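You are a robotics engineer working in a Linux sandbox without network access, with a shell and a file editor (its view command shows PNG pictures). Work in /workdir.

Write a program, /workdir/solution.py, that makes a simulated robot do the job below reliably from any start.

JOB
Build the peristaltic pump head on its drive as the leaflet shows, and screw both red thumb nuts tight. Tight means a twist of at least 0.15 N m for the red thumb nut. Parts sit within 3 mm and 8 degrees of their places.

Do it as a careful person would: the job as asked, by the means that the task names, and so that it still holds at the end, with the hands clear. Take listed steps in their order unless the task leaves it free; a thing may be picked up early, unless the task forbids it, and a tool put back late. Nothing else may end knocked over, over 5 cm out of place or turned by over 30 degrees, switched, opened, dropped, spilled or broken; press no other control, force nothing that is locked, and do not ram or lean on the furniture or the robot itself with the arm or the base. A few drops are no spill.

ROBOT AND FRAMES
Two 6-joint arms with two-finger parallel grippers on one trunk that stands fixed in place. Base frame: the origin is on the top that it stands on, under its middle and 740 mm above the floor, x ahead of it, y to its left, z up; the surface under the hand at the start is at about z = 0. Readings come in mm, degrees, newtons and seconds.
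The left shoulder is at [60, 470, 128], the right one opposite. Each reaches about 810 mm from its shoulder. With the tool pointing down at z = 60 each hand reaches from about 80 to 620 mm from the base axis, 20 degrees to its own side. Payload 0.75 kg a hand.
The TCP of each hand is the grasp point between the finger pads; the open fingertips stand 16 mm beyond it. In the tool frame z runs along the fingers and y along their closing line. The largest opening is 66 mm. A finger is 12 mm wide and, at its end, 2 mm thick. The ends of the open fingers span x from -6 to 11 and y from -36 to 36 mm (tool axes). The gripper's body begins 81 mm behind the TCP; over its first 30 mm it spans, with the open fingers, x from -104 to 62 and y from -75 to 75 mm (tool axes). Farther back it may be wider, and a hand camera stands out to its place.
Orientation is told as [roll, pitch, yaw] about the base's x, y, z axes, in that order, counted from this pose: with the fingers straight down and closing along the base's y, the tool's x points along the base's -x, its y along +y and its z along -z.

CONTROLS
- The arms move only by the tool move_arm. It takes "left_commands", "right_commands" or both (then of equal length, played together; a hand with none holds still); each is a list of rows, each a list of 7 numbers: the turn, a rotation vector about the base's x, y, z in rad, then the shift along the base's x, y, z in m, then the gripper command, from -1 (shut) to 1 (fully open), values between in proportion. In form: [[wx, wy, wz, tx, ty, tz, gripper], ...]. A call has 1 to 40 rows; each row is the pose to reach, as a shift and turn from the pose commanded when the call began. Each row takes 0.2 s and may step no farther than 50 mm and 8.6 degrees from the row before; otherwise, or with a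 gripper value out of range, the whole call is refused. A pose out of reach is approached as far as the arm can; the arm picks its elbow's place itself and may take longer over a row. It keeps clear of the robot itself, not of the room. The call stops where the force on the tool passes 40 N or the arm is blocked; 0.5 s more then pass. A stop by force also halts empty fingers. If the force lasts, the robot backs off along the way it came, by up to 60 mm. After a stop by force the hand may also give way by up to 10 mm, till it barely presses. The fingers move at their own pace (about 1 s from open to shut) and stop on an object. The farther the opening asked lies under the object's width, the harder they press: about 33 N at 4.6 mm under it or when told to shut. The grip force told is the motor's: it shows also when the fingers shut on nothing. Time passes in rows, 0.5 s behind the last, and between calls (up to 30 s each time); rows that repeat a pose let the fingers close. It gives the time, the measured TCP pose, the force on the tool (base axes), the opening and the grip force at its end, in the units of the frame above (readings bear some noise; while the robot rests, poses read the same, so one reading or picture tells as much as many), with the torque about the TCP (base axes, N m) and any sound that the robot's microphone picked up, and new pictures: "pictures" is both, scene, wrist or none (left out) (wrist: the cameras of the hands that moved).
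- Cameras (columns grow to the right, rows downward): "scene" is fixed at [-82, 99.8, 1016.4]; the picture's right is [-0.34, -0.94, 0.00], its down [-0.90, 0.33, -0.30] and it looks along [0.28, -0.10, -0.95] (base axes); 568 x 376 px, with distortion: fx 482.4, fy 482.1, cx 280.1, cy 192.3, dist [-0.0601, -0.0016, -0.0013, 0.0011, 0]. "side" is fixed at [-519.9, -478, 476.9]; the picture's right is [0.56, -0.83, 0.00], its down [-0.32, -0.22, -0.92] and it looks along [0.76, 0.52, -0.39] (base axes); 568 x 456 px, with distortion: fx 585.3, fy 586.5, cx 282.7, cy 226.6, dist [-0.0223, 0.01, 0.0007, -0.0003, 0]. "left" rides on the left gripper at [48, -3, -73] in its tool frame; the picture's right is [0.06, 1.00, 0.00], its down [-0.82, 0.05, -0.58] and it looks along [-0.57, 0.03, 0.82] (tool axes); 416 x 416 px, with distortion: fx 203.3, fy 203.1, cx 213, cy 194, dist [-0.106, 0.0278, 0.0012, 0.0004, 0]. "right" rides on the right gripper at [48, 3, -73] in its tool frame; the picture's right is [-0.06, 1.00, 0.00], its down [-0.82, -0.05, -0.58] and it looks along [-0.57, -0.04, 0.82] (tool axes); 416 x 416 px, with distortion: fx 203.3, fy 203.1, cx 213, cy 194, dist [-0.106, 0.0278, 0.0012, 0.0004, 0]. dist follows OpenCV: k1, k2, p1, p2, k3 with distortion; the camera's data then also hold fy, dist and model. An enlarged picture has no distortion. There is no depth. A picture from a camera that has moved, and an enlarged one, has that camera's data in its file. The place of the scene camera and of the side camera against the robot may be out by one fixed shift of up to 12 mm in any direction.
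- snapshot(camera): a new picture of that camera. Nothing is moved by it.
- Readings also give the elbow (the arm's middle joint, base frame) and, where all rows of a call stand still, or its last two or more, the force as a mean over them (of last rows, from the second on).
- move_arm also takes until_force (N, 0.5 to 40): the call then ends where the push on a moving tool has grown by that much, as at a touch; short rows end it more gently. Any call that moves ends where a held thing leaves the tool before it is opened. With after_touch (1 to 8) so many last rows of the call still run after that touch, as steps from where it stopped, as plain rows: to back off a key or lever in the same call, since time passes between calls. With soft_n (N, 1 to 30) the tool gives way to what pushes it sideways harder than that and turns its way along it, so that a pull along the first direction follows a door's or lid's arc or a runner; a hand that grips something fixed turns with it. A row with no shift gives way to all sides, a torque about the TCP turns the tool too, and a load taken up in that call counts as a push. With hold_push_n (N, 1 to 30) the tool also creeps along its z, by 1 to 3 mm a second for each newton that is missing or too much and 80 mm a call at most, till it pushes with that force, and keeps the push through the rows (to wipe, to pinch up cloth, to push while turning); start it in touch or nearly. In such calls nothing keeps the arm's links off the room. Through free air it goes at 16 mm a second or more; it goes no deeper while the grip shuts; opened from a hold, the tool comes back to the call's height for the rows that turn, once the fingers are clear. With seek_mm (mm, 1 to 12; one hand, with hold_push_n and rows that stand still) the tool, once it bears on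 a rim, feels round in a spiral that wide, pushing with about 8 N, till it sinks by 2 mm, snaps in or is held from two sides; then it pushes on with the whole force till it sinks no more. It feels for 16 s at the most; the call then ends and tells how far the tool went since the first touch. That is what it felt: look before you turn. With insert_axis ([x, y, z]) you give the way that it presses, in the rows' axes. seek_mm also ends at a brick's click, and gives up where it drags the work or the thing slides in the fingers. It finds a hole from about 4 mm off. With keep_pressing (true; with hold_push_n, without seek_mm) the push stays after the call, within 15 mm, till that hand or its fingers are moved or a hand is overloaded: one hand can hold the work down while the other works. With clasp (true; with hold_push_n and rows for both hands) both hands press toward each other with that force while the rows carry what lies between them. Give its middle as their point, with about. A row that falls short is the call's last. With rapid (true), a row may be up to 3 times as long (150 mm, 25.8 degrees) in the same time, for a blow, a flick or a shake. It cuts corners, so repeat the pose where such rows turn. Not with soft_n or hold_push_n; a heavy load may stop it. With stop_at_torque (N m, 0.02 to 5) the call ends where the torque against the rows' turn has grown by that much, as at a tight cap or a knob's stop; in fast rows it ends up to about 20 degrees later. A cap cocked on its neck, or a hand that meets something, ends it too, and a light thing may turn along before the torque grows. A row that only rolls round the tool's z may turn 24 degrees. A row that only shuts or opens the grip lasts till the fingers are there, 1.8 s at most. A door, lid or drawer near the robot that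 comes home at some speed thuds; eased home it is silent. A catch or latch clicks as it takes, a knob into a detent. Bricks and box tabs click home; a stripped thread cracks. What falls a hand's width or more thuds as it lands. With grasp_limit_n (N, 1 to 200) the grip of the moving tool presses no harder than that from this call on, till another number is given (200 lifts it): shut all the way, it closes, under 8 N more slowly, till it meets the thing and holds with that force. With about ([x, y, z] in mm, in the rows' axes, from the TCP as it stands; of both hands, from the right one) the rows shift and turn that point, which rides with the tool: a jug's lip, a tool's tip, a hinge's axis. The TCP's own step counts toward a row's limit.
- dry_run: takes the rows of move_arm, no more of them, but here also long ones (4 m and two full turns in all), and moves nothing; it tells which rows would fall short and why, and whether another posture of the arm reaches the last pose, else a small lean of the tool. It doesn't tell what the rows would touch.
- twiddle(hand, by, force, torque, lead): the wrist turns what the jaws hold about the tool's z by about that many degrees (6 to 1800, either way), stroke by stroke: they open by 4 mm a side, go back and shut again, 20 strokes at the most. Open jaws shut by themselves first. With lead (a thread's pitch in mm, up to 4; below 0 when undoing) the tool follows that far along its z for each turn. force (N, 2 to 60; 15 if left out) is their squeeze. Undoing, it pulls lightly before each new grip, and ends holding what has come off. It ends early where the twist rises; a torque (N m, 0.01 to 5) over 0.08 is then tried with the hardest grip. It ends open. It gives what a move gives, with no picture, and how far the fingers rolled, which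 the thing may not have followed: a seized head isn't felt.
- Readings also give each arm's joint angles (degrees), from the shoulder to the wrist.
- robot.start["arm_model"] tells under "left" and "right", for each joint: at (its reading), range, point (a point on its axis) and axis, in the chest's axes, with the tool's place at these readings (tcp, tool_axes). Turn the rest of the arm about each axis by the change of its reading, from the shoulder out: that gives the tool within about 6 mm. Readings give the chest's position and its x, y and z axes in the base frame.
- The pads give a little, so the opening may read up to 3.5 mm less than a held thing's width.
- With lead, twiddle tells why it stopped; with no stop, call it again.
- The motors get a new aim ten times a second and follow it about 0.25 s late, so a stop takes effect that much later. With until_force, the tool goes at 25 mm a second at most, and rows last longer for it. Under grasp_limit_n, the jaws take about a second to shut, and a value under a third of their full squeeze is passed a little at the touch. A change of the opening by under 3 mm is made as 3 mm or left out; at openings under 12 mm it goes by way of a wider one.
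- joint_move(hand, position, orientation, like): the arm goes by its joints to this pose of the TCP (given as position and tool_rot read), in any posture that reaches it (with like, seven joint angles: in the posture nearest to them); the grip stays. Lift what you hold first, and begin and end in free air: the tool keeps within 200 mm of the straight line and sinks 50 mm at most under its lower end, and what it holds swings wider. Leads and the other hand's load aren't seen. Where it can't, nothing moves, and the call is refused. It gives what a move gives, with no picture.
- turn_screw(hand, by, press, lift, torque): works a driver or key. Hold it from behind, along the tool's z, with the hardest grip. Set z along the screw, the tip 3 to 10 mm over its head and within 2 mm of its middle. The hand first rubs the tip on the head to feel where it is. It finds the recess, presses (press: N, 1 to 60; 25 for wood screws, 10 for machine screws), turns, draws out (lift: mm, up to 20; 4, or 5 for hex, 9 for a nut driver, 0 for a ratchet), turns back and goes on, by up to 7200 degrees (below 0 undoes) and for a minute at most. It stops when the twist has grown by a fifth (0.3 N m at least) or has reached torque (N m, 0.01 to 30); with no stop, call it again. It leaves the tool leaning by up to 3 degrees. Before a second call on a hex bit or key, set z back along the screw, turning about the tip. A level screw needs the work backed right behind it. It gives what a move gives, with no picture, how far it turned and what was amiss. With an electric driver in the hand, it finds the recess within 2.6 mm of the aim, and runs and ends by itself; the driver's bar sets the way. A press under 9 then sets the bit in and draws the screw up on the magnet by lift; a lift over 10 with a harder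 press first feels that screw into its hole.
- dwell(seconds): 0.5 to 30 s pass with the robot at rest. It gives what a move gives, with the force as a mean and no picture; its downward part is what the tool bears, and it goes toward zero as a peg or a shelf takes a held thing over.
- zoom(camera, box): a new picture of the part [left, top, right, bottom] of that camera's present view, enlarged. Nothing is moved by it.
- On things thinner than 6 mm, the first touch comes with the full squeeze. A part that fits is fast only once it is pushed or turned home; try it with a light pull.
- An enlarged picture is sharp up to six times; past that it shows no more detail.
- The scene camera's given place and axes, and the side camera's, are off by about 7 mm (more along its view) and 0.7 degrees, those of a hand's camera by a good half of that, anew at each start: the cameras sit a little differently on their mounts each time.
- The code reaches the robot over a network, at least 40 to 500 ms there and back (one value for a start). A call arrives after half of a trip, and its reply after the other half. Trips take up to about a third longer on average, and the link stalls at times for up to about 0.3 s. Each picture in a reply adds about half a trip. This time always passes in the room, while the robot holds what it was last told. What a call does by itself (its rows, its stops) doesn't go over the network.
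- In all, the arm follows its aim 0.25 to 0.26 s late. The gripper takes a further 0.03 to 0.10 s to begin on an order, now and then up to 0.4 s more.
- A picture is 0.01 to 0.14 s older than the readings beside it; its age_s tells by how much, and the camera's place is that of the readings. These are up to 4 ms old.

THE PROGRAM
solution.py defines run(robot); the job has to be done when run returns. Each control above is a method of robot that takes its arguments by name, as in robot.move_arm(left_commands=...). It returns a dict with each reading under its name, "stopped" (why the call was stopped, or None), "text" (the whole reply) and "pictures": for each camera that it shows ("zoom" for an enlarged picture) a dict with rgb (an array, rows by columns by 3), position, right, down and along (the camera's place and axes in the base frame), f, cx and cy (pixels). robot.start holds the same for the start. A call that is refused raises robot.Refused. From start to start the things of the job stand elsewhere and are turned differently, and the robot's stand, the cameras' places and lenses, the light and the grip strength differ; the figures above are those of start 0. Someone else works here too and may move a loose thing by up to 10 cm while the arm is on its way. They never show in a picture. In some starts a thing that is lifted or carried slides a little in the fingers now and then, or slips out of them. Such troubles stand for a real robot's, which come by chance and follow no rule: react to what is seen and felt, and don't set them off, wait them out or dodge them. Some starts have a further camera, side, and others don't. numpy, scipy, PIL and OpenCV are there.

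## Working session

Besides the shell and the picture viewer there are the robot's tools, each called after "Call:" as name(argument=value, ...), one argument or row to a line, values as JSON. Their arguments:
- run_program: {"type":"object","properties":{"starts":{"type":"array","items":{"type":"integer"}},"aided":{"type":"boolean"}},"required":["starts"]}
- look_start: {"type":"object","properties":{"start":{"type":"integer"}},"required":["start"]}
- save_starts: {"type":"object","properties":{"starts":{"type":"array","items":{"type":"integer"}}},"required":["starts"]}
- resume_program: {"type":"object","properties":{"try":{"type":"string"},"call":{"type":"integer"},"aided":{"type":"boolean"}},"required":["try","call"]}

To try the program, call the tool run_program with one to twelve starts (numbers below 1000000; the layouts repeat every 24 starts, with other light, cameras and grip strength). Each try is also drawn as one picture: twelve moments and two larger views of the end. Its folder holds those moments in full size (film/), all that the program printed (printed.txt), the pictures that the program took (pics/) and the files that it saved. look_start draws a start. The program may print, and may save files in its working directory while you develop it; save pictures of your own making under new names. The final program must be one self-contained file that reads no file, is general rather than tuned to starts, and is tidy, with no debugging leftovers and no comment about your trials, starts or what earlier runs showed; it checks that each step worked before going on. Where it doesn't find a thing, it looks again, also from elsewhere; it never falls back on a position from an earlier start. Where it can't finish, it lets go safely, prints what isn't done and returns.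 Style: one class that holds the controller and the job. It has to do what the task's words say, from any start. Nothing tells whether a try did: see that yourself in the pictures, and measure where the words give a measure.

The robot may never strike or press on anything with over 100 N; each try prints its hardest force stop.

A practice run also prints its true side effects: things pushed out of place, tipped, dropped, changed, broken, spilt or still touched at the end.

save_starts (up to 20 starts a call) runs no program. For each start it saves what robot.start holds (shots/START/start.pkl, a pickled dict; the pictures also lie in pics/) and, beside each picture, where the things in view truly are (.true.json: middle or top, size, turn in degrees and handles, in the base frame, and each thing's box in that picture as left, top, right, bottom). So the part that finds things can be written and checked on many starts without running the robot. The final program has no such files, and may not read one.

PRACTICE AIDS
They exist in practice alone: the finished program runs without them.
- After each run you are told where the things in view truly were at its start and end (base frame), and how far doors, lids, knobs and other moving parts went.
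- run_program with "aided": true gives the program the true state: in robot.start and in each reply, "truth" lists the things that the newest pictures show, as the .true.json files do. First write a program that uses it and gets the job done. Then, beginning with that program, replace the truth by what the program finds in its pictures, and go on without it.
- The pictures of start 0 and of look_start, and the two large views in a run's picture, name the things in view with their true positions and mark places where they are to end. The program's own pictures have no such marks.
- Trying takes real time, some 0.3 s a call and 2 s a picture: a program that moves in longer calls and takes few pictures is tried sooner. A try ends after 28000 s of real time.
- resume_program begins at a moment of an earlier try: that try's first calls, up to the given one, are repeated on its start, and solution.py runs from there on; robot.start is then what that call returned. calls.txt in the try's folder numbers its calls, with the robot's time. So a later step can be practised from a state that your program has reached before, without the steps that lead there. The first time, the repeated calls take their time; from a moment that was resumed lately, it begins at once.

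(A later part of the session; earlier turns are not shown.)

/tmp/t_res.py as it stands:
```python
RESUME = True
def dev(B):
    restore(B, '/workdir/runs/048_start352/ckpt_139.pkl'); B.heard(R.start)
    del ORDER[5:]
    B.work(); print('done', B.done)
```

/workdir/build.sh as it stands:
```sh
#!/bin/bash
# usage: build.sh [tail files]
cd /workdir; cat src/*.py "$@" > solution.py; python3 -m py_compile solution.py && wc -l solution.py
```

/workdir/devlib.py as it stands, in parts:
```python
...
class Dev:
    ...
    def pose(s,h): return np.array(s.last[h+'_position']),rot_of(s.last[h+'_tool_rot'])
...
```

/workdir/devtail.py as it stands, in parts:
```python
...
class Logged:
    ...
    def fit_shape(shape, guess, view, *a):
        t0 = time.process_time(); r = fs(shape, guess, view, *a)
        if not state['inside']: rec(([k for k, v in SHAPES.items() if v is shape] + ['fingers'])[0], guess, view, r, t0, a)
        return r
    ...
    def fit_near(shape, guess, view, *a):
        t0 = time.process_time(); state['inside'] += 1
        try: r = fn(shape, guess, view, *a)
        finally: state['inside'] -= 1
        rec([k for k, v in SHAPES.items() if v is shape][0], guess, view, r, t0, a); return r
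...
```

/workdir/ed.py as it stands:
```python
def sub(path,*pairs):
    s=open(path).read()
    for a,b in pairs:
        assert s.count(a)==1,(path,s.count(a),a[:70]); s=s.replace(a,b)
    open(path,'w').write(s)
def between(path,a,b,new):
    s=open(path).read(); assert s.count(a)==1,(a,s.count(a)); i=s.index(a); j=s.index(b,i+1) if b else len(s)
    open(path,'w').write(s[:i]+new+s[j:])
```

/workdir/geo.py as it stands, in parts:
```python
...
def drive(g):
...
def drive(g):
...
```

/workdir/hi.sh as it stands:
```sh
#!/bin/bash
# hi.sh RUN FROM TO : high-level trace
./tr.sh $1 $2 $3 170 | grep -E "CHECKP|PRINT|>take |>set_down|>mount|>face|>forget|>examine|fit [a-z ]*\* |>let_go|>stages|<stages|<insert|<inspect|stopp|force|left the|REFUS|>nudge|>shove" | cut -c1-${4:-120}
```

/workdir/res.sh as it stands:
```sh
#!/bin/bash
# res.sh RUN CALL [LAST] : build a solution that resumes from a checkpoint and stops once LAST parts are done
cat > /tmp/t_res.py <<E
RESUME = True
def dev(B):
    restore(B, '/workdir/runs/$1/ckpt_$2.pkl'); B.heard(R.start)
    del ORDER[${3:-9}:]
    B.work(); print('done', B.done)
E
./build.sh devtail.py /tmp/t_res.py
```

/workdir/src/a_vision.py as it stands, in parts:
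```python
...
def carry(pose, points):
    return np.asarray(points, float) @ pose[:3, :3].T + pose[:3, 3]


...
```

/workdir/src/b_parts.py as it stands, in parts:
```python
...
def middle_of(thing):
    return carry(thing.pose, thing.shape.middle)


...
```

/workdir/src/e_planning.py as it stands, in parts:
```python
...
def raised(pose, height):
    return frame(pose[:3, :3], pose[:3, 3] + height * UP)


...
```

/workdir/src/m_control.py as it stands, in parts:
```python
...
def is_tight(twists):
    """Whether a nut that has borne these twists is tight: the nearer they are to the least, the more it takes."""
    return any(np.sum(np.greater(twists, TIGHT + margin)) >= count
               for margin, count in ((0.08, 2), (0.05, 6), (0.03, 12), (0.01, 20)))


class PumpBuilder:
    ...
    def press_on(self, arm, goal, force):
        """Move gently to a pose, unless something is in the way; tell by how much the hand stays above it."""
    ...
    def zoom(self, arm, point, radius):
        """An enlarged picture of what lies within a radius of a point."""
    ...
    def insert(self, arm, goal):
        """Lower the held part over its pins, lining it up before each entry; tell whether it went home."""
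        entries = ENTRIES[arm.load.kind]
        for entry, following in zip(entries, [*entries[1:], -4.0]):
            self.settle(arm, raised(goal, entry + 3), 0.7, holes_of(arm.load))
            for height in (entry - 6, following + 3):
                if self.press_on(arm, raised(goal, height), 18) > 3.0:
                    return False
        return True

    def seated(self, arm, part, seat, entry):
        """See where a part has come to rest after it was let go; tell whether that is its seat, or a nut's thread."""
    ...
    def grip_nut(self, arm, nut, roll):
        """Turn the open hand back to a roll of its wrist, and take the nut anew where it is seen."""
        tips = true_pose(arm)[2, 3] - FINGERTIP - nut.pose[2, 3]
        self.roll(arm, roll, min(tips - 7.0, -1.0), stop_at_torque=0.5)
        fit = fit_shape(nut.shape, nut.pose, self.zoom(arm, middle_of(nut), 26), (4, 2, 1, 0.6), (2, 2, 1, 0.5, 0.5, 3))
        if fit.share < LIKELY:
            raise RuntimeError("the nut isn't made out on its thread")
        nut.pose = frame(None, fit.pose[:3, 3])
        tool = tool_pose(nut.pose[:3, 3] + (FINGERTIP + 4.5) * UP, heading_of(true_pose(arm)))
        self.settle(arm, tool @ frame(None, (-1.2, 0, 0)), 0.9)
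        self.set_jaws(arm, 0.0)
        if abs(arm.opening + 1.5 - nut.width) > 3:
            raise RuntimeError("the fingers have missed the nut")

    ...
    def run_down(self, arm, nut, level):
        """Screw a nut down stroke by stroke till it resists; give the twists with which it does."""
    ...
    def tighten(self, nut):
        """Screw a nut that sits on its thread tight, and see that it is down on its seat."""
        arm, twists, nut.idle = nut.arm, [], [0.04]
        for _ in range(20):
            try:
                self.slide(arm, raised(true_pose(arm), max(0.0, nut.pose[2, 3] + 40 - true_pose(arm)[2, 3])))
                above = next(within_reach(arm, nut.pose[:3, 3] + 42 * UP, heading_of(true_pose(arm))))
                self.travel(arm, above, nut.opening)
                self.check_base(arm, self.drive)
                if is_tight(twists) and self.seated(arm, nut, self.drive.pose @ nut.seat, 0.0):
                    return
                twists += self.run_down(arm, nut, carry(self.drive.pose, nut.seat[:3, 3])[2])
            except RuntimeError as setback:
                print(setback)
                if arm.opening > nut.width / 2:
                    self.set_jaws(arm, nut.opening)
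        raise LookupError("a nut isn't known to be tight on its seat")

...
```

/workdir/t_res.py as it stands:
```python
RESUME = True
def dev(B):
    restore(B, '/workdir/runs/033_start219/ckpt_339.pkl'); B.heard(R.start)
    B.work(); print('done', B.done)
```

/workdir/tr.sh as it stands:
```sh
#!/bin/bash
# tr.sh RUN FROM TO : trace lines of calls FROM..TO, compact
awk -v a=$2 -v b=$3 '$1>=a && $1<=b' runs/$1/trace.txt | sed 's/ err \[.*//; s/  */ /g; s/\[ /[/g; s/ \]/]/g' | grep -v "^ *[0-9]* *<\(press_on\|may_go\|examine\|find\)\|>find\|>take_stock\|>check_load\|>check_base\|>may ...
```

```bash
cd /workdir && ./hi.sh 052_start383 24 110 | cut -c1-150 | head -70
```

```text
 27 fit drive* 0.64/419 at [206.9 -39.2 2.9] yaw -120.0 tilt 0.3 d [0.2 -1.5 2.9 0.2 0.3 -120.]
 34 fit rotor* 0.54/280 at [73.9 -327. 4.3] yaw -24.6 tilt 1.1 d [-2.7 -3. 4.3 -0.9 0.6 -24.6]
 34 fit plate* 0.71/192 at [74.3 -326.7 11.1] yaw -29.3 tilt 0.4 d [-2.3 -2.6 -0.9 -0.3 0.2 -29.3]
 34 fit rotor* 0.73/356 at [76.8 -322.5 12.3] yaw -30.6 tilt 31.8 d [-1.4 -5.5 0.2 7.3 1.2 -29.9]
 34 fit plate* 0.63/191 at [77.1 -320.8 8.4] yaw -40.5 tilt 27.7 d [-0.9 1.7 -13.3 9. 5.1 -39.1]
 34 fit rotor* 0.55/294 at [220.7 -299.5 17.8] yaw 2.1 tilt 3.3 d [-1.4 1.1 17.8 0.5 -3.2 2.1]
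 34 fit plate* 1.00/294 at [220.7 -299.5 16.3] yaw 2.6 tilt 1.9 d [-1.4 1.1 4.3 0.4 -1.9 2.6]
 34 fit nut* 0.99/155 at [111.3 353.8 -1.9] yaw 0.0 tilt 1.0 d [-0.1 -0.4 -1.9 0.9 0.4 0.]
 34 fit nut* 0.99/154 at [84.2 147.7 -4.3] yaw 0.0 tilt 0.7 d [-0.5 -0.2 -4.3 0.3 0.6 0.]
 34 fit roller* 0.79/100 at [73.9 68.3 -0.3] yaw -0.0 tilt 0.5 d [1.8 0.8 -0.3 -0.1 0.5 -0.]
 34 fit roller* 0.79/100 at [82.9 -170.7 0.6] yaw -0.0 tilt 0.4 d [1.1 -2.6 0.6 0.3 0.2 -0.]
 34 fit roller* 0.00/0 at [-187. 0.4 0.] yaw 0.0 tilt 0.0 d [0. 0. 0. 0. 0. 0.]
 34 fit roller* 0.00/0 at [-188.6 8.2 7.6] yaw 0.0 tilt 90.0 d [0. 0. 0. 0. 0. 0.]
 34 CHECKPOINT 34
 34 >face [73.3 -330.2 25.9] 90
 38 >examine R rotor[76.8 -322.5 12.3]
 39 fit rotor* 0.85/450 at [75.4 -321.1 15.3] yaw -31.2 tilt 32.3 d [-1.4 1.4 3. 0.6 0.2 -0.4]
 39 fit rotor* 0.27/143 at [74.5 -319.2 -1.4] yaw -8.3 tilt 1.4 d [0.1 4. -1.4 1. 0.9 -8.3]
 39 fit plate* 0.29/83 at [74.3 -319.1 2.8] yaw -24.7 tilt 0.9 d [-0. 4.1 -9.2 0.8 0.1 -24.7]
 39 fit rotor* 0.48/63 at [73.9 -325.2 27.2] yaw -98.7 tilt 172.3 d [-2.5 -6.2 15.2 154. 43.6 18.2]
 39 fit plate* 0.51/149 at [74.5 -321.3 13.9] yaw 36.0 tilt 29.6 d [-1.7 2.8 -7.8 -10.9 22.5 39.8]
 40 >stages rotor[75.4 -321.1 15.3] [[0.0 [214.8 -41.6 69.2]]]
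 40 <stages [42]
 40 >take rotor[75.4 -321.1 15.3] .
 42 >examine R rotor[75.4 -321.1 15.3]
 43 fit rotor* 0.83/389 at [75.1 -319.4 16.] yaw -31.2 tilt 32.2 d [-0.3 1.7 0.7 0. 0.1 0.]
 43 fit rotor* 0.28/144 at [74.7 -319.2 10.1] yaw -32.9 tilt 1.5 d [0. 2.3 10.1 1.5 0.4 -32.9]
 43 fit plate* 0.46/128 at [74.7 -319.3 16.1] yaw -20.8 tilt 6.3 d [0.1 2.2 4.1 5.2 -3.6 -20.8]
 43 fit rotor* 0.96/108 at [73.8 -319.9 21.9] yaw -76.4 tilt 165.5 d [1.6 -1.7 9.9 160.1 -49.1 2.6]
 43 fit plate* 0.60/140 at [75.5 -318.7 14.1] yaw -26.7 tilt 14.6 d [3. 4.5 -7.6 -8.6 -5.1 -27.8]
 52 >mount R drive[214.8 -41.6 0.] [[0. 0. 69.2]]
 70 <insert True
 70 >let_go R 45.0
 73 <inspect True
 73 CHECKPOINT 73
 73 >take roller[82.9 -170.7 0.6] .
 75 >examine R roller[82.9 -170.7 0.6]
 76 fit roller* 0.98/123 at [82.9 -168.4 0.6] yaw -0.0 tilt 0.1 d [-0. 2.4 0.1 0.1 -0. -0.]
 77 fit roller* 0.18/10 at [-54.7 -202.1 0.9] yaw 0.0 tilt 0.1 d [-1.5 -0.6 0.9 0.1 -0.1 0.]
 77 fit roller* 0.13/4 at [-57.6 -209.8 8.7] yaw 1.6 tilt 89.0 d [-2. -18. 1.1 -179. -2.5 -0.]
 83 >mount R rotor[214. -41.1 69.1] [4]
 95 <insert True
 95 >let_go R 45.0
 98 <inspect True
 98 CHECKPOINT 98
 98 >take roller[73.9 68.3 -0.3] .
100 >examine R roller[73.9 68.3 -0.3]
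101 fit roller* 0.99/85 at [74.6 70.9 1.1] yaw 0.0 tilt 0.1 d [0.7 2.6 1.4 -0. 0.1 0.]
```

```bash
cd /workdir && cat > /tmp/e.py <<'E'
import sys; sys.path.insert(0,'/workdir')
from ed import *
sub('src/m_control.py',
('''                if is_tight(twists) and self.seated(arm, nut, self.drive.pose @ nut.seat, 0.0):
                    return
                twists += self.run_down(arm, nut, carry(self.drive.pose, nut.seat[:3, 3])[2])
''','''                seat = self.drive.pose @ nut.seat
                nut.pose[:2, 3] = seat[:2, 3]
                if is_tight(twists) and self.seated(arm, nut, seat, 0.0):
                    return
                twists += self.run_down(arm, nut, seat[2, 3])
'''),
('''        fit = fit_shape(nut.shape, nut.pose, self.zoom(arm, middle_of(nut), 26), (4, 2, 1, 0.6), (2, 2, 1, 0.5, 0.5, 3))
''','''        fit = fit_near(nut.shape, nut.pose, self.zoom(arm, middle_of(nut), 26), (4, 2, 1, 0.6), (2, 2, 1, 0.5, 0.5, 3))
'''))
E
python3 /tmp/e.py; ./build.sh devtail.py; ./hi.sh 052_start380 0 800 | grep -v " fit " | cut -c1-110 | head -120; ls runs/052_start383/*.pkl
```

```text
2103 solution.py
 34 CHECKPOINT 34
 34 >stages rotor[24. -185.6 -4.7] [[0.0 [262.2 50.6 69.2]]]
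 34 <stages [42]
 34 >take rotor[24. -185.6 -4.7] .
 38 >examine R rotor[24. -185.6 -4.7]
 48 >mount R drive[262.2 50.6 0.] [[0. 0. 69.2]]
 48 >set_down R [[0.0 [262.2 50.6 69.2]]]
 48 >stages rotor[26.7 -189.4 -2.] [[0.0 [262.2 50.6 69.2]]]
 48 <stages [42]
 53 mv 6 went [0. 1.7 -12.8] off [0.5 0.9 10.9 -0. -0. -0.1] F [-0.2 -5.5 0.] w 19.8 j10 M0.02 10 w 6 (right h
 54 mv 3 went [-0.1 -2.1 0.4] off [0.3 -1.2 11.3 -0.6 0. -0.1] F [0. -9. -0.6] w 19.8 j10 M0.02 10 w 2 (right 
 54 >let_go R
 56 >take rotor[124.3 54.5 -0.7] .
 60 >examine L rotor[124.3 54.5 -0.7]
 70 >mount L drive[262.2 50.6 0.] [[0. 0. 69.2]]
 86 <insert True
 86 >let_go L 45.0
 89 <inspect True
 89 CHECKPOINT 89
 89 >take roller[115.6 -26.5 -0.9] .
 91 >examine L roller[115.6 -26.5 -0.9]
101 >mount L rotor[262.6 50.3 69.] [4]
114 <insert True
114 >let_go L 45.0
117 <inspect True
117 CHECKPOINT 117
117 >take roller[202.8 -279.3 -1.7] .
121 >examine R roller[202.8 -279.3 -1.7]
134 >mount R rotor[262.7 50.7 69.] [[21. 0. 6.] [0. 21. 6.] [-21. 0. 6.]]
149 <insert True
149 >let_go R 45.0
152 <inspect True
152 CHECKPOINT 152
152 >take roller[140.4 -315.7 -1.] .
154 >examine R roller[140.4 -315.7 -1.]
162 >mount R rotor[262. 50. 67.9] [[21. 0. 6.] [0. 21. 6.]]
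180 <insert True
180 >let_go R 45.0
183 <inspect True
183 CHECKPOINT 183
183 >stages roller[75.3 -286. -2.2] [[0.0 [283.2 50.7 75.1]]]
183 <stages [14]
183 >take roller[75.3 -286. -2.2] .
185 >examine R roller[75.3 -286. -2.2]
193 >mount R rotor[262.2 49.7 69.1] [[21. 0. 6.]]
193 >set_down R [[0.0 [283.2 50.7 75.1]]]
193 >stages roller[76.1 -289.1 -1.4] [[0.0 [283.2 50.7 75.1]]]
193 <stages [14]
199 mv 7 went [0.1 -0.3 -12.5] off [0.3 0.9 11.5 -0.4 0. 0.2] F [-1. -2.2 -0.8] w 14.7 j-25 M0.01 10 w 6 (righ
200 mv 3 went [-0.3 -0.6 -0.2] off [-0. 0.3 11.3 -0.4 0.2 -0.1] F [0.7 0.3 -0.1] w 14.7 j-25 M0.01 10 w 2 (rig
200 >let_go R
202 >take roller[147.9 -51.8 -0.6] .
206 >examine L roller[147.9 -51.8 -0.6]
216 >mount L rotor[262.2 49.7 69.1] [[21. 0. 6.]]
227 <insert True
227 >let_go L 45.0
230 <inspect True
230 CHECKPOINT 230
230 >take plate[305.2 -205.3 15.5] .
234 >examine R plate[305.2 -205.3 15.5]
245 >mount R rotor[263.1 49.3 69.5] [[0. 0. 25.7]]
267 <insert True
267 >let_go R 45.0
270 <inspect True
270 CHECKPOINT 270
270 >take cassette[260. 236. 0.] .
274 >examine L cassette[260. 236. 0.]
285 >mount L drive with plate[262.1 50.3 -1.1] [[0. 0. 66.]]
299 <insert False
328 <insert False
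355 <insert False
389 <insert False
390 >set_down L [[0.0 [261.8 49.7 64.9]]]
390 >stages cassette[261.3 234.4 0.8] [[0.0 [261.8 49.7 64.9]]]
390 <stages [168]
395 mv 7 went [-0.6 -2.4 -14.5] off [-1.1 -2.6 11.2 -0.8 0.2 0.2] F [-0.4 0.4 0.3] w 23.5 j-0 M-0.01 10 w 7 (l
396 mv 3 went [0. -0.1 0.] off [-1.1 -2.7 11.2 -0.9 0.2 0.] F [0.7 0.4 -1.] w 23.5 j0 M-0.01 10 w 2 (left hand
396 >let_go L
398 >take cassette[62.8 246. -1.8] .
399 >examine L cassette[62.8 246. -1.8]
409 >mount L drive with plate[264.3 54.7 -0.5] [[0. 0. 66.]]
444 <insert False
472 <insert True
472 >let_go L 45.0
475 <inspect True
475 CHECKPOINT 475
475 >take nut[163.6 156.4 -1.8] .
477 >examine L nut[163.6 156.4 -1.8]
486 >mount L drive with cassette[263. 54.9 1.7] [[0. 0. 102.9] [0. 64. 92.]]
497 >let_go L 12.0
500 <inspect True
500 CHECKPOINT 500
580 CHECKPOINT 580
580 >stages nut[68. -0.8 -2.5] [[0.0 [266.2 -12. 91.5]]]
580 <stages [14]
580 >take nut[68. -0.8 -2.5] .
584 >examine R nut[68. -0.8 -2.5]
596 >mount R drive with cassette[261.5 52.4 -0.1] [[0. 64. 92.]]
596 >set_down R [[0.0 [266.2 -12. 91.5]]]
596 >stages nut[67.9 -4.2 -1.2] [[0.0 [266.2 -12. 91.5]]]
596 <stages [14]
601 mv 6 went [0.3 0. -11.5] off [-0.3 0.5 10.5 -0.2 -0. 0.2] F [-0.7 1.9 5.3] w 18.4 j8 M0.03 10 w 6 (right h
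602 mv 3 went [0. -0. -0.1] off [-0.3 0.5 10.4 -0.1 -0.1 0.2] F [0.4 0.1 3.8] w 18.6 j8 M0.00 10 w 3 (right ha
602 >let_go R
604 >take nut[183.7 -183.5 -1.6] .
606 >examine R nut[183.7 -183.5 -1.6]
615 >mount R drive with cassette[261.5 52.4 -0.1] [[0. 64. 92.]]
630 mv 1 went [0. 0.1 0.] off [0.2 -0. 1.4 -0. -0.1 0.1] F [-0.2 -0.9 1.5] w 18.6 j-27 M-0.05 12 w 2 (right ha
631 >let_go R 12.0
634 <inspect True
634 CHECKPOINT 634
runs/052_start383/ckpt_128.pkl
runs/052_start383/ckpt_156.pkl
runs/052_start383/ckpt_239.pkl
runs/052_start383/ckpt_269.pkl
runs/052_start383/ckpt_34.pkl
runs/052_start383/ckpt_340.pkl
runs/052_start383/ckpt_372.pkl
runs/052_start383/ckpt_473.pkl
runs/052_start383/ckpt_533.pkl
runs/052_start383/ckpt_73.pkl
runs/052_start383/ckpt_98.pkl
runs/052_start383/log.pkl
runs/052_start383/state.pkl
```

```bash
cd /workdir && ./tr.sh 052_start380 283 358 170 | grep -v ">settle" | awk '{ if ($2=="mv" && $3=="1" && $NF!="18") next; print}' | cut -c1-165
```

```text
284 mv 3 went [-1.3 0.8 28.3] off [-0.8 0.5 -1.6 0.2 0.1 0.1] F [-0.4 0.2 -5.4] w 23.5 j-60 M-0.06 
285 fit cassette 0.92/123 at [66.8 0. 6.6] yaw -93.7 tilt 165.0 d [-1. -0.1 0.3 0.3 0.2 -0.]
285 >mount L drive with plate[262.1 50.3 -1.1] [[0. 0. 66.]]
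285 >travel L [266.5 -13.2 138.6] None
287 mv 24 went [-57.4 -247.8 82.7] off [-0.7 -0.1 -3.3 0.3 0.2 -0.3] F [0.6 -1.5 1.7] w 23.5 j21 M0.01 
287 >line_up L drive with plate[262.1 50.3 -1.1] [0. 0. 66.] 40.5
288 fit cassette 0.90/121 at [67. -0. 6.6] yaw -94.2 tilt 165.3 d [0.1 -0. 0. 0.1 -0.2 0.1]
289 fit drive with plate 0.88/81 at [263.5 52.3 -1.1] yaw -175.7 tilt 1.0 d [1.4 2. -0. 0.5 -0. 0.]
290 mv 2 went [2.1 1.4 -8.3] off [-0.1 0.3 -0.7 0.3 -0.1 -0.] F [0.9 -2.4 2.] w 23.5 j20 M-0.01 
291 fit cassette 0.93/124 at [66.9 -0. 6.6] yaw -94.2 tilt 165.2 d [-0. 0. 0. 0. 0.1 -0.]
292 fit drive with plate 0.86/91 at [263.8 53.2 -0.7] yaw -175.7 tilt 1.4 d [0.3 1. 0.4 0.4 -0.2 -0.]
292 <line_up [267.9 -11.7 87.3]
292 >insert L [267.9 -11.7 87.3]
292 >press_on L [267.9 -11.7 117.8] 18
293 mv 3 went [0.3 -0.1 -8.8] off [0.2 -0.3 0.4 0. 0.1 0.2] F [-0.1 -2. 2.4] w 23.5 j20 M0.02 18 
293 >press_on L [267.9 -11.7 104.3] 18
294 mv 4 went [-0.6 0.1 -13.2] off [-0.4 -0.2 0.7 0.2 0.1 -0.1] F [2.1 -2. 2.7] w 23.5 j20 M0.00 18 
294 >press_on L [267.9 -11.7 95.3] 18
295 mv 3 went [0.6 -0.2 -10.6] off [0.3 -0.5 -0.9 -0.2 0.1 -0.] F [0.2 -2.1 1.8] w 23.5 j21 M0.04 18 
295 >press_on L [267.9 -11.7 86.3] 18
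296 mv 3 went [-0. -0.4 -4.8] off [0.2 -0.9 3.3 -0.5 0. 0.1] F [1.4 -1.4 12.4] w 23.5 j21 M-0.01 18 
297 mv 1 went [-0.1 -0.1 0.1] off [0.1 -1. 3.4 -0.3 -0.3 0.1] F [0.1 0.9 8.5] w 23.5 j21 M-0.02 18 
298 mv 1 went [0. 0.1 0.] off [0.1 -0.9 3.4 -0.4 -0.3 0.2] F [1.7 -4.4 12.4] w 23.5 j20 M0.01 18 
299 mv 1 went [0.1 0.1 -0.1] off [0.2 -0.8 3.3 -0.6 0. 0.1] F [1.1 -5.4 10.6] w 23.5 j21 M0.08 18 
299 <insert False
300 mv 8 went [-0.8 0.7 37.1] off [-0.5 -0.1 -5.1 0.1 0. -0.3] F [-0.7 -0.2 -5.8] w 23.5 j20 M0.03 
300 >line_up L drive with plate[263.8 53.2 -0.7] [0. 0. 66.] 40.5
301 fit cassette 0.93/124 at [67. -0. 6.9] yaw -93.7 tilt 165.5 d [0. -0. 0.3 -0.1 -0.3 -0.1]
302 fit drive with plate 0.87/96 at [264. 53.6 -1.4] yaw -175.7 tilt 1.7 d [0.2 0.4 -0.7 0.3 -0. 0.]
305 fit cassette 0.93/125 at [66.9 -0. 7.] yaw -93.7 tilt 165.4 d [-0.1 -0. 0.1 0. 0. 0.]
306 fit drive with plate 0.84/88 at [264.1 53.7 1.1] yaw -175.7 tilt 1.7 d [0.2 0.1 2.4 -0.1 -0.2 -0.1]
310 fit cassette 0.95/127 at [67. -0. 7.] yaw -93.4 tilt 165.5 d [0.1 -0. -0. -0.1 -0.1 -0.1]
311 fit drive with plate 0.93/106 at [263.7 54.2 -0.2] yaw -175.6 tilt 2.0 d [-0.4 0.5 -1.3 0.3 0.1 0.1]
312 <line_up [267.7 -11.7 87.2]
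312 >insert L [267.7 -11.7 87.2]
312 >press_on L [267.7 -11.7 117.7] 18
313 mv 3 went [-0.4 -0.6 -8.3] off [-0.1 -0.6 2.1 -0.2 0. 0.1] F [2.5 -4. 3.1] w 23.5 j20 M-0.01 18 
314 mv 1 went [0.1 0.3 -3.5] off [0. -0.3 -1.4 -0.3 -0.1 -0.2] F [3.1 -6.8 2.3] w 23.5 j20 M0.01 18 
314 >press_on L [267.7 -11.7 104.2] 18
315 mv 4 went [-0.2 0.2 -10.1] off [-0.2 -0.1 2. -0.3 -0.1 -0.1] F [1.9 -5.1 3.1] w 23.5 j20 M-0.05 18 
316 mv 1 went [-0. -0.2 -1.2] off [-0.2 -0.3 0.8 -0.1 0. 0.2] F [1. -0.5 0.4] w 23.5 j20 M-0.06 18 
320 >press_on L [267.7 -11.7 95.2] 18
321 mv 3 went [0.5 0.3 -4.8] off [0.1 -0.2 3.7 -0.3 -0. 0.1] F [0.7 -4.9 4.7] w 23.5 j20 M0.01 18 
322 mv 1 went [0. -0.2 -1.1] off [0.1 -0.4 2.6 -0.3 -0.2 -0.1] F [2.7 -5.2 5.6] w 23.5 j20 M0.05 18 
323 mv 1 went [-0.2 -0.1 -0.5] off [-0.1 -0.5 2.1 -0.3 -0.1 -0.] F [2.7 -8.8 6.4] w 23.5 j20 M-0.10 18 
324 mv 1 went [0. 0. -0.3] off [-0.1 -0.5 1.8 -0.4 -0.1 0.] F [2.9 -8.6 5.9] w 23.5 j20 M0.00 18 
324 >press_on L [267.7 -11.7 86.2] 18
325 mv 3 went [0.3 -0.1 -6.7] off [0.2 -0.6 4.1 -0.2 -0.1 -0.1] F [-0.6 -2.8 13.2] w 23.5 j21 M0.03 18 
326 mv 2 went [-0. 0. 0.] off [0.2 -0.6 4.1 -0.2 -0.1 -0.1] F [-0.3 -2.4 15.6] w 23.5 j21 M0.00 18 
327 mv 2 went [0.1 0.1 -0.2] off [0.4 -0.5 3.9 -0.5 -0.1 0.1] F [1.9 -1.9 15.2] w 23.5 j20 M-0.06 18 
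328 mv 1 went [-0. 0. -0.2] off [0.4 -0.5 3.7 -0.4 -0.4 0.1] F [2.3 -3.6 12.1] w 23.5 j20 M0.05 18 
328 <insert False
329 mv 7 went [-0.7 0.3 29.8] off [-0.3 -0.2 -12.1 0.5 0.2 0.1] F [2.5 -7.8 -9.3] w 23.5 j20 M-0.02 
329 >line_up L drive with plate[263.7 54.2 -0.2] [0. 0. 66.] 40.5
330 fit cassette 0.91/125 at [66.9 -0.1 9.4] yaw -91.5 tilt 167.8 d [-0.1 -0.1 2.4 -0.3 -2.3 -0.]
331 fit drive with plate 0.72/88 at [264.1 54.2 -1.1] yaw -175.6 tilt 2.0 d [0.3 0. -0.9 0. -0.1 0.1]
338 fit cassette 0.92/127 at [66.9 -0.1 9.5] yaw -90.9 tilt 167.9 d [-0. -0. 0.1 -0.1 -0. -0.]
339 fit drive with plate 0.87/97 at [264.3 54.3 -0.6] yaw -175.6 tilt 2.0 d [0.3 0.1 0.4 -0. -0.1 -0.]
345 <line_up [268.2 -11.9 86.6]
345 >insert L [268.2 -11.9 86.6]
345 >press_on L [268.2 -11.9 117.1] 18
346 mv 3 went [-0. -0.6 -10.6] off [-0.4 -0.4 -0.4 -0.2 -0.1 -0.] F [0.3 -4.8 2.6] w 23.5 j20 M0.02 18 
346 >press_on L [268.2 -11.9 103.6] 18
347 mv 4 went [-0.1 0.1 -12.1] off [-0.5 -0.4 1. -0.4 -0. -0.2] F [1.1 -6.4 3.2] w 23.5 j20 M0.00 18 
349 >press_on L [268.2 -11.9 94.6] 18
350 mv 3 went [0.4 -0.2 -6.1] off [0. -0.6 2.4 -0.1 0. 0.1] F [-0.4 -5.6 5.3] w 23.5 j20 M0.09 18 
351 mv 1 went [-0.2 -0.1 -1.6] off [-0.2 -0.7 0.8 -0.2 -0.1 -0.1] F [0.5 -7.5 5.6] w 23.5 j20 M0.08 18 
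351 >press_on L [268.2 -11.9 85.6] 18
352 mv 3 went [0.2 0.1 -5.5] off [0.1 -0.6 4.3 -0.2 -0.2 -0.1] F [0.8 -5.4 13.9] w 23.5 j20 M-0.03 18 
353 mv 2 went [0.1 -0.1 -0.1] off [0.2 -0.7 4.2 -0.2 -0.2 -0.1] F [-0.3 -3.8 14.5] w 23.5 j20 M0.01 18 
354 mv 2 went [0.1 0. -0.1] off [0.3 -0.7 4.1 -0.3 -0.2 -0.1] F [0. -2.9 14.9] w 23.5 j20 M0.00 18 
355 mv 2 went [0. 0. -0.2] off [0.3 -0.7 3.9 -0.4 -0.2 0.] F [1.2 -4.1 12.6] w 23.5 j20 M-0.05 18 
355 <insert False
356 mv 7 went [-1.1 0.6 31.7] off [-0.7 -0.1 -9.9 0.2 0.5 0.1] F [1. -8.5 -9.] w 23.5 j20 M-0.02 
356 >line_up L drive with plate[264.3 54.3 -0.6] [0. 0. 66.] 40.5
357 fit cassette 0.93/125 at [66.8 -0.2 11.2] yaw -91.7 tilt 169.6 d [-0. -0.1 1.7 0. -1.7 -0.2]
358 fit drive with plate 0.79/100 at [264.1 54.4 -1.] yaw -175.9 tilt 2.1 d [-0.2 0.2 -0.4 -0. -0. -0.3]
```

```bash
cd /workdir && cat > insf.py <<'E'
import glob,re,sys
for no in sys.argv[1:]:
  for d in sorted(glob.glob('runs/%s_*'%no)):
    try: L=open(d+'/trace.txt').read().split('\n')
    except: continue
    kind=None; out=[]
    for i,l in enumerate(L):
        m=re.search(r'>fit_part (\w+)',l)
        if m: kind=m[1]
        m=re.search(r'>insert \w \[\s*(\S+)\s+(\S+)\s+(\S+)\s*\]',l)
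        if m: z0=float(m[3])
        m=re.search(r'>press_on \w \[\s*(\S+)\s+(\S+)\s+(\S+)\s*\]',l)
        if m: z=float(m[3])
        m=re.search(r'<press_on (\S+)',l)
        if m: ab=float(m[1])
        if '<insert False' in l: out.append('%s@%s %.0f+%.1f'%(kind[:4],l.split()[0],z-z0,ab))
        if '<inspect False' in l: out.append('%s@%s NOTSEATED'%(kind[:4],l.split()[0]))
    if out: print(d[5:].replace('_start',':'),'; '.join(out))
E
python3 insf.py 040 041 042 044 045 047 048 051 052
```

```text
040:289 cass@221 -1+5.3
040:291 roll@141 20+4.1
040:292 cass@299 -1+5.7
040:308 roll@217 -1+3.1; cass@294 NOTSEATED
045:326 plat@196 NOTSEATED
045:333 roll@165 20+3.5
047:339 roll@131 20+3.4
047:340 roll@134 -1+11.0; cass@294 -1+3.1
047:345 roll@130 20+5.5
047:346 roll@109 -1+3.1
048:347 roll@84 20+4.1
048:348 cass@206 -1+5.8
048:350 roll@89 20+3.5; roll@104 20+3.9
051:362 cass@270 -1+3.7
051:363 roll@150 20+3.9
051:364 roll@155 -1+8.4; cass@355 -1+4.6
052:377 plat@262 -1+3.1
052:378 roll@195 20+5.4
052:380 cass@299 -1+3.3; cass@328 -1+3.7; cass@355 -1+3.9; cass@389 -1+4.4; cass@444 -1+4.6
052:381 roll@211 20+3.8
052:382 plat@299 -1+3.6; cass@375 8+5.8
052:383 cass@300 30+4.8; cass@318 30+4.4
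```

```bash
cd /workdir && cat > /tmp/e.py <<'E'
import sys; sys.path.insert(0,'/workdir')
from ed import *
sub('src/m_control.py',
('''tell whether it went home."""''','''tell whether it is all but home."""'''),
('''                if self.press_on(arm, raised(goal, height), 18) > 3.0:
                    return False
''','''                above = self.press_on(arm, raised(goal, height), 18)
                if above > 3.0:
                    return height + above < min(6.0, entries[-1] - 4)
'''))
E
python3 /tmp/e.py; awk 'length>120' src/*.py; ls runs/051_start364/ckpt* runs/048_start348/ckpt* | tr '\n' ' '; grep -n "CHECKPOINT\|>fit_part" runs/051_start364/trace.txt runs/048_start348/trace.txt | grep -B1 cassette;  ./res.sh 052_start380 270 7
```

```text
runs/048_start348/ckpt_117.pkl runs/048_start348/ckpt_145.pkl runs/048_start348/ckpt_176.pkl runs/048_start348/ckpt_23.pkl runs/048_start348/ckpt_231.pkl runs/048_start348/ckpt_259.pkl runs/048_start348/ckpt_339.pkl runs/048_start348/ckpt_382.pkl runs/048_start348/ckpt_50.pkl runs/048_start348/ckpt_73.pkl runs/048_start348/ckpt_95.pkl runs/051_start364/ckpt_115.pkl runs/051_start364/ckpt_172.pkl runs/051_start364/ckpt_223.pkl runs/051_start364/ckpt_279.pkl runs/051_start364/ckpt_318.pkl runs/051_start364/ckpt_34.pkl runs/051_start364/ckpt_373.pkl runs/051_start364/ckpt_401.pkl runs/051_start364/ckpt_493.pkl runs/051_start364/ckpt_519.pkl runs/051_start364/ckpt_89.pkl runs/051_start364/trace.txt:872:318   CHECKPOINT 318
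runs/051_start364/trace.txt:873:318   >fit_part cassette
--
runs/048_start348/trace.txt:541:176   CHECKPOINT 176
runs/048_start348/trace.txt:542:176   >fit_part cassette
2109 solution.py
```

Call:
resume_program(
  try="052_start380",
  call=270,
)

```text
start 380: the program ran to its end; ended at 556 s after 36 calls; force stops 0; side effects: none; picture: runs/053_start380/film.png
truly, at the start (base frame, mm): pump drive middle [268.0, 38.0, 58.0], turned -175.0 degrees; rotor middle [32.0, -186.0, 16.0], turned 127.0 degrees; rotor plate middle [312.0, -203.0, 22.0], turned -80.0 degrees; roller middle [148.0, -313.0, 10.0], turned 83.0 degrees; roller middle [82.0, -286.0, 10.0], turned 167.0 degrees; roller middle [121.0, -27.0, 10.0], turned -12.0 degrees; roller middle [209.0, -278.0, 10.0], turned -146.0 degrees; tube cassette middle [277.0, 236.0, 13.0], turned -90.0 degrees; red thumb nut middle [73.0, -2.0, 7.0], turned 0.0 degrees; red thumb nut middle [168.0, 156.0, 7.0], turned 119.0 degrees; rotor rest middle [304.0, -160.0, 9.0], turned -80.0 degrees; pump head leaflet middle [491.0, 80.0, 133.0], turned -86.0 degrees
truly, at the end (base frame, mm): pump drive middle [268.0, 38.0, 58.0], turned -175.0 degrees; rotor middle [267.0, 52.0, 85.0], turned 93.0 degrees; rotor plate middle [267.0, 53.0, 99.0], turned -177.0 degrees; roller middle [266.0, 73.0, 85.0], turned -16.0 degrees; roller middle [288.0, 53.0, 85.0], turned 109.0 degrees; roller middle [268.0, 32.0, 85.0], turned -71.0 degrees; roller middle [247.0, 51.0, 85.0], turned -6.0 degrees; tube cassette middle [268.0, 39.0, 79.0], turned -175.0 degrees; red thumb nut middle [73.0, -2.0, 7.0], turned 0.0 degrees; red thumb nut middle [168.0, 156.0, 7.0], turned 119.0 degrees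; rotor rest middle [304.0, -160.0, 9.0], turned -80.0 degrees
done 7
```

```bash
cd /workdir && ./tr.sh 053_start380 24 36 170 | grep -v ">settle" | cut -c1-150;  ./res.sh 051_start364 318 7
```

```text
 24 mv 1 went [-1. -0.1 -1.4] off [-0.2 0.1 -0.4 0.1 0. -0.2] F [-2. 4.3 -1.9] w 23.5 j21 M-0.03 
 24 <line_up [267.7 -11.1 85.8]
 24 >insert L [267.7 -11.1 85.8]
 24 >press_on L [267.7 -11.1 116.3] 18
 25 mv 3 went [0.3 -0.5 -9.1] off [0. -0.4 0.7 -0.1 0. 0.2] F [1.2 -2. 2.6] w 23.5 j20 M-0.05 18 
 25 >press_on L [267.7 -11.1 102.8] 18
 26 mv 4 went [0. -0. -14.7] off [0. -0.4 -0.6 0.2 0.1 -0.1] F [-0.2 -1.3 2.] w 23.5 j21 M0.00 18 
 26 >press_on L [267.7 -11.1 93.8] 18
 27 mv 3 went [-0.1 -0.1 -7.3] off [-0.1 -0.6 1.2 -0. 0.1 -0.1] F [1. -3.7 3.3] w 23.5 j21 M0.07 18 
 27 >press_on L [267.7 -11.1 84.8] 18
 28 mv 3 went [0.3 -0.2 -6.4] off [0.2 -0.8 3.8 -0.3 -0. -0.] F [1.2 -1.8 12.5] w 23.5 j21 M-0.03 18 
 29 mv 1 went [0. -0.1 0.] off [0.2 -0.8 3.8 -0.5 -0.1 0.] F [1.2 -3.1 12.8] w 23.5 j21 M-0.02 18 
 30 mv 1 went [-0. 0. -0.] off [0.2 -0.8 3.8 -0.5 -0.2 0.1] F [-0.1 1.5 8.6] w 23.5 j21 M0.03 18 
 31 mv 1 went [-0. -0. 0.] off [0.2 -0.8 3.8 -0.5 -0.2 0.1] F [1.3 -5. 10.4] w 23.5 j21 M0.01 18 
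 31 <insert True
 31 >let_go L 45.0
 32 mv 1 went [-0.1 -0.1 -0.] off [-0.1 -0.1 -0. 0. 0. -0.] F [0.1 -0.4 0.3] w 38.4 j21 M-0.01 
 33 mv 5 went [1.1 2.2 41.9] off [1.1 2.2 -3.1 0.7 0.1 0.1] F [0.3 -0.1 -4.1] w 38.4 j20 M0.01 
 33 <let_go cassette[263.2 50.8 67.1]
 33 >inspect L cassette[263.2 50.8 67.1] drive with plate[263.4 53.5 -1.1] [[0. 0. 66.]]
 33 >seated L cassette[263.2 50.8 67.1] [263. 51.8 64.8] 36.5
 34 fit cassette 0.46/69 at [262. 53.5 66.4] yaw -175.2 tilt 1.1 d [-1. 1.7 1.6 -0.3 0.2 0.4]
 34 fit cassette 0.99/144 at [262.3 50.6 65.8] yaw -175.4 tilt 0.4 d [-0.7 -1.2 -4. -1. 0.4 0.2]
 34 fit cassette 0.64/95 at [263.8 52.3 70.2] yaw -176.5 tilt 3.2 d [0.8 0.5 -4.7 1.7 -0.3 -0.9]
 34 fit cassette 0.19/30 at [262.6 52.3 79.6] yaw -175.6 tilt 0.5 d [-0.4 0.5 -0.2 -1.1 -0.1 0.1]
 34 fit cassette 0.19/31 at [263.2 51.1 83.9] yaw -174.6 tilt 1.9 d [0.1 -0.7 -0.9 0.5 0.2 1.1]
 34 fit cassette 0.25/41 at [262.8 51.7 92.6] yaw -175.9 tilt 1.8 d [-0.2 -0.1 2.7 0.4 0.3 -0.2]
 34 fit cassette 0.44/71 at [262. 52.4 95.1] yaw -176.0 tilt 2.0 d [-1.1 0.6 0.2 -0.4 -1.3 -0.3]
 34 fit cassette 0.30/48 at [263.2 53.1 98.2] yaw -176.0 tilt 1.0 d [0.2 1.3 -1.6 -0.8 -0.4 -0.3]
 34 fit cassette 0.13/20 at [263. 51. 103.6] yaw -176.6 tilt 1.8 d [-0.1 -0.8 -1.2 0.4 0.1 -1.]
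 34 <seated True
 34 <inspect True
 34 >accept cassette[262.3 50.6 65.8]
 34 >withdraw L
 34 >park L
 34 >travel L [200. 360. 300.] 66.0
 36 mv 13 went [-70.7 372.7 168.9] off [-1.7 2.8 -0.6 -0.4 -0.2 -0.] F [2.8 -3.1 2.9] w 66.0 j6 M-0.01 
 36 PRINT done 7 
 36 cpu 3
2109 solution.py
```

Call:
resume_program(
  try="051_start364",
  call=318,
)

```text
start 364: the program ran to its end; ended at 698 s after 44 calls; force stops 0; side effects: none; picture: runs/054_start364/film.png
truly, at the start (base frame, mm): pump drive middle [276.0, 93.0, 58.0], turned 1.0 degrees; rotor middle [122.0, -23.0, 24.0], turned -95.0 degrees; rotor plate middle [285.0, -185.0, 22.0], turned -69.0 degrees; roller middle [65.0, -89.0, 10.0], turned 81.0 degrees; roller middle [74.0, -284.0, 10.0], turned 18.0 degrees; roller middle [48.0, -230.0, 10.0], turned -175.0 degrees; roller middle [216.0, -317.0, 10.0], turned 16.0 degrees; tube cassette middle [53.0, 228.0, 13.0], turned 22.0 degrees; red thumb nut middle [158.0, 194.0, 7.0], turned 145.0 degrees; red thumb nut middle [153.0, -18.0, 7.0], turned -81.0 degrees; pump head leaflet middle [476.0, -40.0, 133.0], turned -89.0 degrees; rotor rest middle [269.0, -144.0, 9.0], turned -69.0 degrees
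truly, at the end (base frame, mm): pump drive middle [276.0, 93.0, 58.0], turned 1.0 degrees; rotor middle [276.0, 79.0, 85.0], turned 91.0 degrees; rotor plate middle [276.0, 79.0, 99.0], turned -89.0 degrees; roller middle [276.0, 99.0, 85.0], turned -114.0 degrees; roller middle [255.0, 78.0, 85.0], turned -70.0 degrees; roller middle [297.0, 79.0, 85.0], turned -174.0 degrees; tube cassette middle [276.0, 92.0, 79.0], turned 1.0 degrees; red thumb nut middle [158.0, 194.0, 7.0], turned 145.0 degrees; red thumb nut middle [153.0, -19.0, 7.0], turned -80.0 degrees; rotor rest middle [269.0, -144.0, 9.0], turned -69.0 degrees
done 7
```

```bash
cd /workdir && ./tr.sh 054_start364 30 42 170 | grep "insert\|mv\|seated" | cut -c1-120 | tail -12; python3 - <<'E'
import glob,re,numpy as np
for d in sorted(glob.glob('runs/05[12]_*')):
    L=open(d+'/trace.txt').read().split('\n'); kind=None; T={}
    for l in L:
        m=re.search(r'>fit_part (\w+)',l)
        if m: kind=m[1]
        m=re.search(r'fit drive.* (\S+)/(\d+) at .* tilt (\S+)',l)
        if m and kind: T.setdefault(kind,[]).append((float(m[3]),int(m[2])))
    print(d[-3:],'  '.join('%s %.1f/%.1f n%d'%(k[:4],np.median([a for a,b in v]),max(a for a,b in v),np.median([b for a,b in v])) for k,v in T.items()))
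E
```

```text
 33 mv 3 went [-0.9 -0.1 -10.2] off [-0.6 -0.1 -0.4 0.1 -0.2 -0.1] F [0.6 -0.8 1.8] w 23.4 j31 M-0.01 18 
 34 mv 4 went [0. 0.4 -11.3] off [-0.6 0.4 1.8 -0.1 -0.3 -0.1] F [0.4 -0.7 4.5] w 23.4 j31 M0.05 18 
 35 mv 1 went [0.5 -0.2 0.] off [-0. 0.2 1.8 0.1 -0.2 -0.2] F [-5. 5.7 4.4] w 23.4 j31 M-0.07 18 
 36 mv 1 went [-0.1 0. -0.3] off [-0.1 0.2 1.5 -0.1 0.1 0.1] F [-0.1 0.5 9.7] w 23.4 j31 M-0.14 18 
 37 mv 1 went [-0. -0. -0.2] off [-0.1 0.2 1.3 -0.1 0.1 0.1] F [-2.9 4.3 8.9] w 23.4 j31 M-0.10 18 
 38 mv 3 went [0.1 0.4 -12.9] off [0. 0.6 -2.6 0.4 0.1 0.1] F [1. -1.2 2.] w 23.4 j31 M-0.01 18 
 39 mv 2 went [0.1 -0.3 -6.1] off [0.1 0.3 0.3 0.3 0.1 0.] F [-0.3 -1.8 16.2] w 23.4 j31 M-0.01 18 
 39 <insert True
 40 mv 1 went [0. -0.4 -1.9] off [0. -0.4 -1.9 -0.4 -0.2 -0.] F [1.2 -0.7 2.7] w 38.2 j31 M-0.03 
 41 mv 5 went [0.4 -0.5 43.3] off [0.4 -0.5 -1.7 -0.1 0. 0.4] F [0. 0.3 -5.] w 38.2 j31 M0.00 
 41 >seated L cassette[274.2 82.5 64.5] [274.1 82.2 65.6] 36.5
 42 <seated True
360 roto 0.3/0.4 n238  roll 0.2/0.5 n262  plat 0.7/0.8 n154  cass 1.0/1.1 n80  nut 0.7/1.0 n365
361 roto 0.3/0.4 n234  roll 0.3/0.5 n253  plat 0.4/0.5 n218  cass 0.7/0.9 n138  nut 0.2/0.4 n354
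362 roto 0.4/0.4 n256  roll 0.2/0.6 n236  plat 0.7/0.8 n152  cass 0.9/1.2 n150  nut 0.2/0.5 n319
363 roto 0.2/0.3 n259  roll 0.2/0.5 n247  plat 0.2/0.2 n227  cass 0.2/0.2 n113  nut 0.2/0.7 n405
364 roto 0.4/0.4 n220  roll 0.3/0.9 n267  plat 0.6/0.6 n148  cass 0.6/0.8 n160  nut 0.2/0.4 n363
365 roto 0.3/0.4 n273  roll 0.2/0.4 n254  plat 0.5/0.6 n206  cass 0.9/1.0 n191  nut 0.5/0.8 n406
366 roto 0.3/0.4 n236  roll 0.2/0.2 n236  plat 0.6/0.8 n317  cass 0.3/0.4 n180  nut 0.3/0.7 n366
367 roto 0.4/0.4 n262  roll 0.3/0.6 n210  plat 0.3/0.3 n228  cass 0.2/0.3 n82  nut 0.3/0.5 n338
368 roto 0.3/0.4 n281  roll 0.3/0.6 n212  plat 0.3/0.4 n219  cass 0.5/0.5 n128  nut 0.3/0.7 n406
369 roto 0.8/0.9 n257  roll 0.2/0.5 n251  plat 0.5/0.5 n193  cass 1.0/1.1 n118  nut 0.4/0.7 n383
370 roto 0.1/0.1 n265  roll 0.3/0.4 n251  plat 0.2/0.3 n232  cass 0.2/0.2 n110  nut 0.4/0.9 n444
371 roto 0.2/0.2 n258  roll 0.3/0.5 n238  plat 0.2/0.3 n227  cass 0.3/0.3 n143  nut 0.3/0.6 n385
372 roto 0.2/0.3 n268  roll 0.2/0.3 n226  plat 0.2/0.2 n271  cass 0.2/0.2 n139  nut 0.5/0.7 n445
373 roto 0.3/0.4 n216  roll 0.2/0.4 n241  plat 0.2/0.2 n132  cass 0.2/0.2 n152  nut 0.4/0.9 n399
374 roto 0.2/0.3 n243  roll 0.2/0.5 n270  plat 0.4/0.4 n222  cass 0.2/0.3 n122  nut 0.3/0.5 n347
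375 roto 0.2/0.3 n271  roll 0.2/0.3 n264  plat 0.3/0.3 n252  cass 0.5/0.6 n161  nut 0.4/0.6 n408
376 roto 0.3/0.3 n276  roll 0.6/0.8 n248  plat 0.8/0.9 n148  cass 0.5/0.6 n114  nut 0.6/0.9 n376
377 roto 0.5/0.5 n268  roll 0.2/0.3 n210  plat 0.2/0.5 n160  cass 0.6/0.7 n171  nut 0.3/0.7 n353
378 roto 0.8/0.8 n246  roll 0.3/0.7 n202  plat 0.2/0.2 n165  cass 0.2/0.2 n154  nut 0.3/0.8 n356
379 roto 0.2/0.2 n224  roll 0.3/0.4 n251  plat 0.6/0.6 n196  cass 0.4/0.4 n75  nut 0.1/0.7 n228
380 roto 0.5/0.5 n280  roll 0.2/0.6 n265  plat 0.5/0.5 n176  cass 2.0/2.1 n96  nut 0.4/0.5 n489
381 roto 0.5/0.5 n241  roll 0.4/0.8 n238  plat 0.4/0.5 n196  cass 0.6/0.6 n166  nut 0.6/0.7 n361
382 roto 0.2/0.3 n247  roll 0.3/0.6 n233  plat 1.2/1.3 n129  cass 1.3/1.7 n67  nut 0.3/0.8 n429
383 roto 0.3/0.4 n210  roll 0.3/0.3 n243  plat 0.1/0.2 n213  cass 1.0/1.1 n184  nut 0.4/0.6 n302
```

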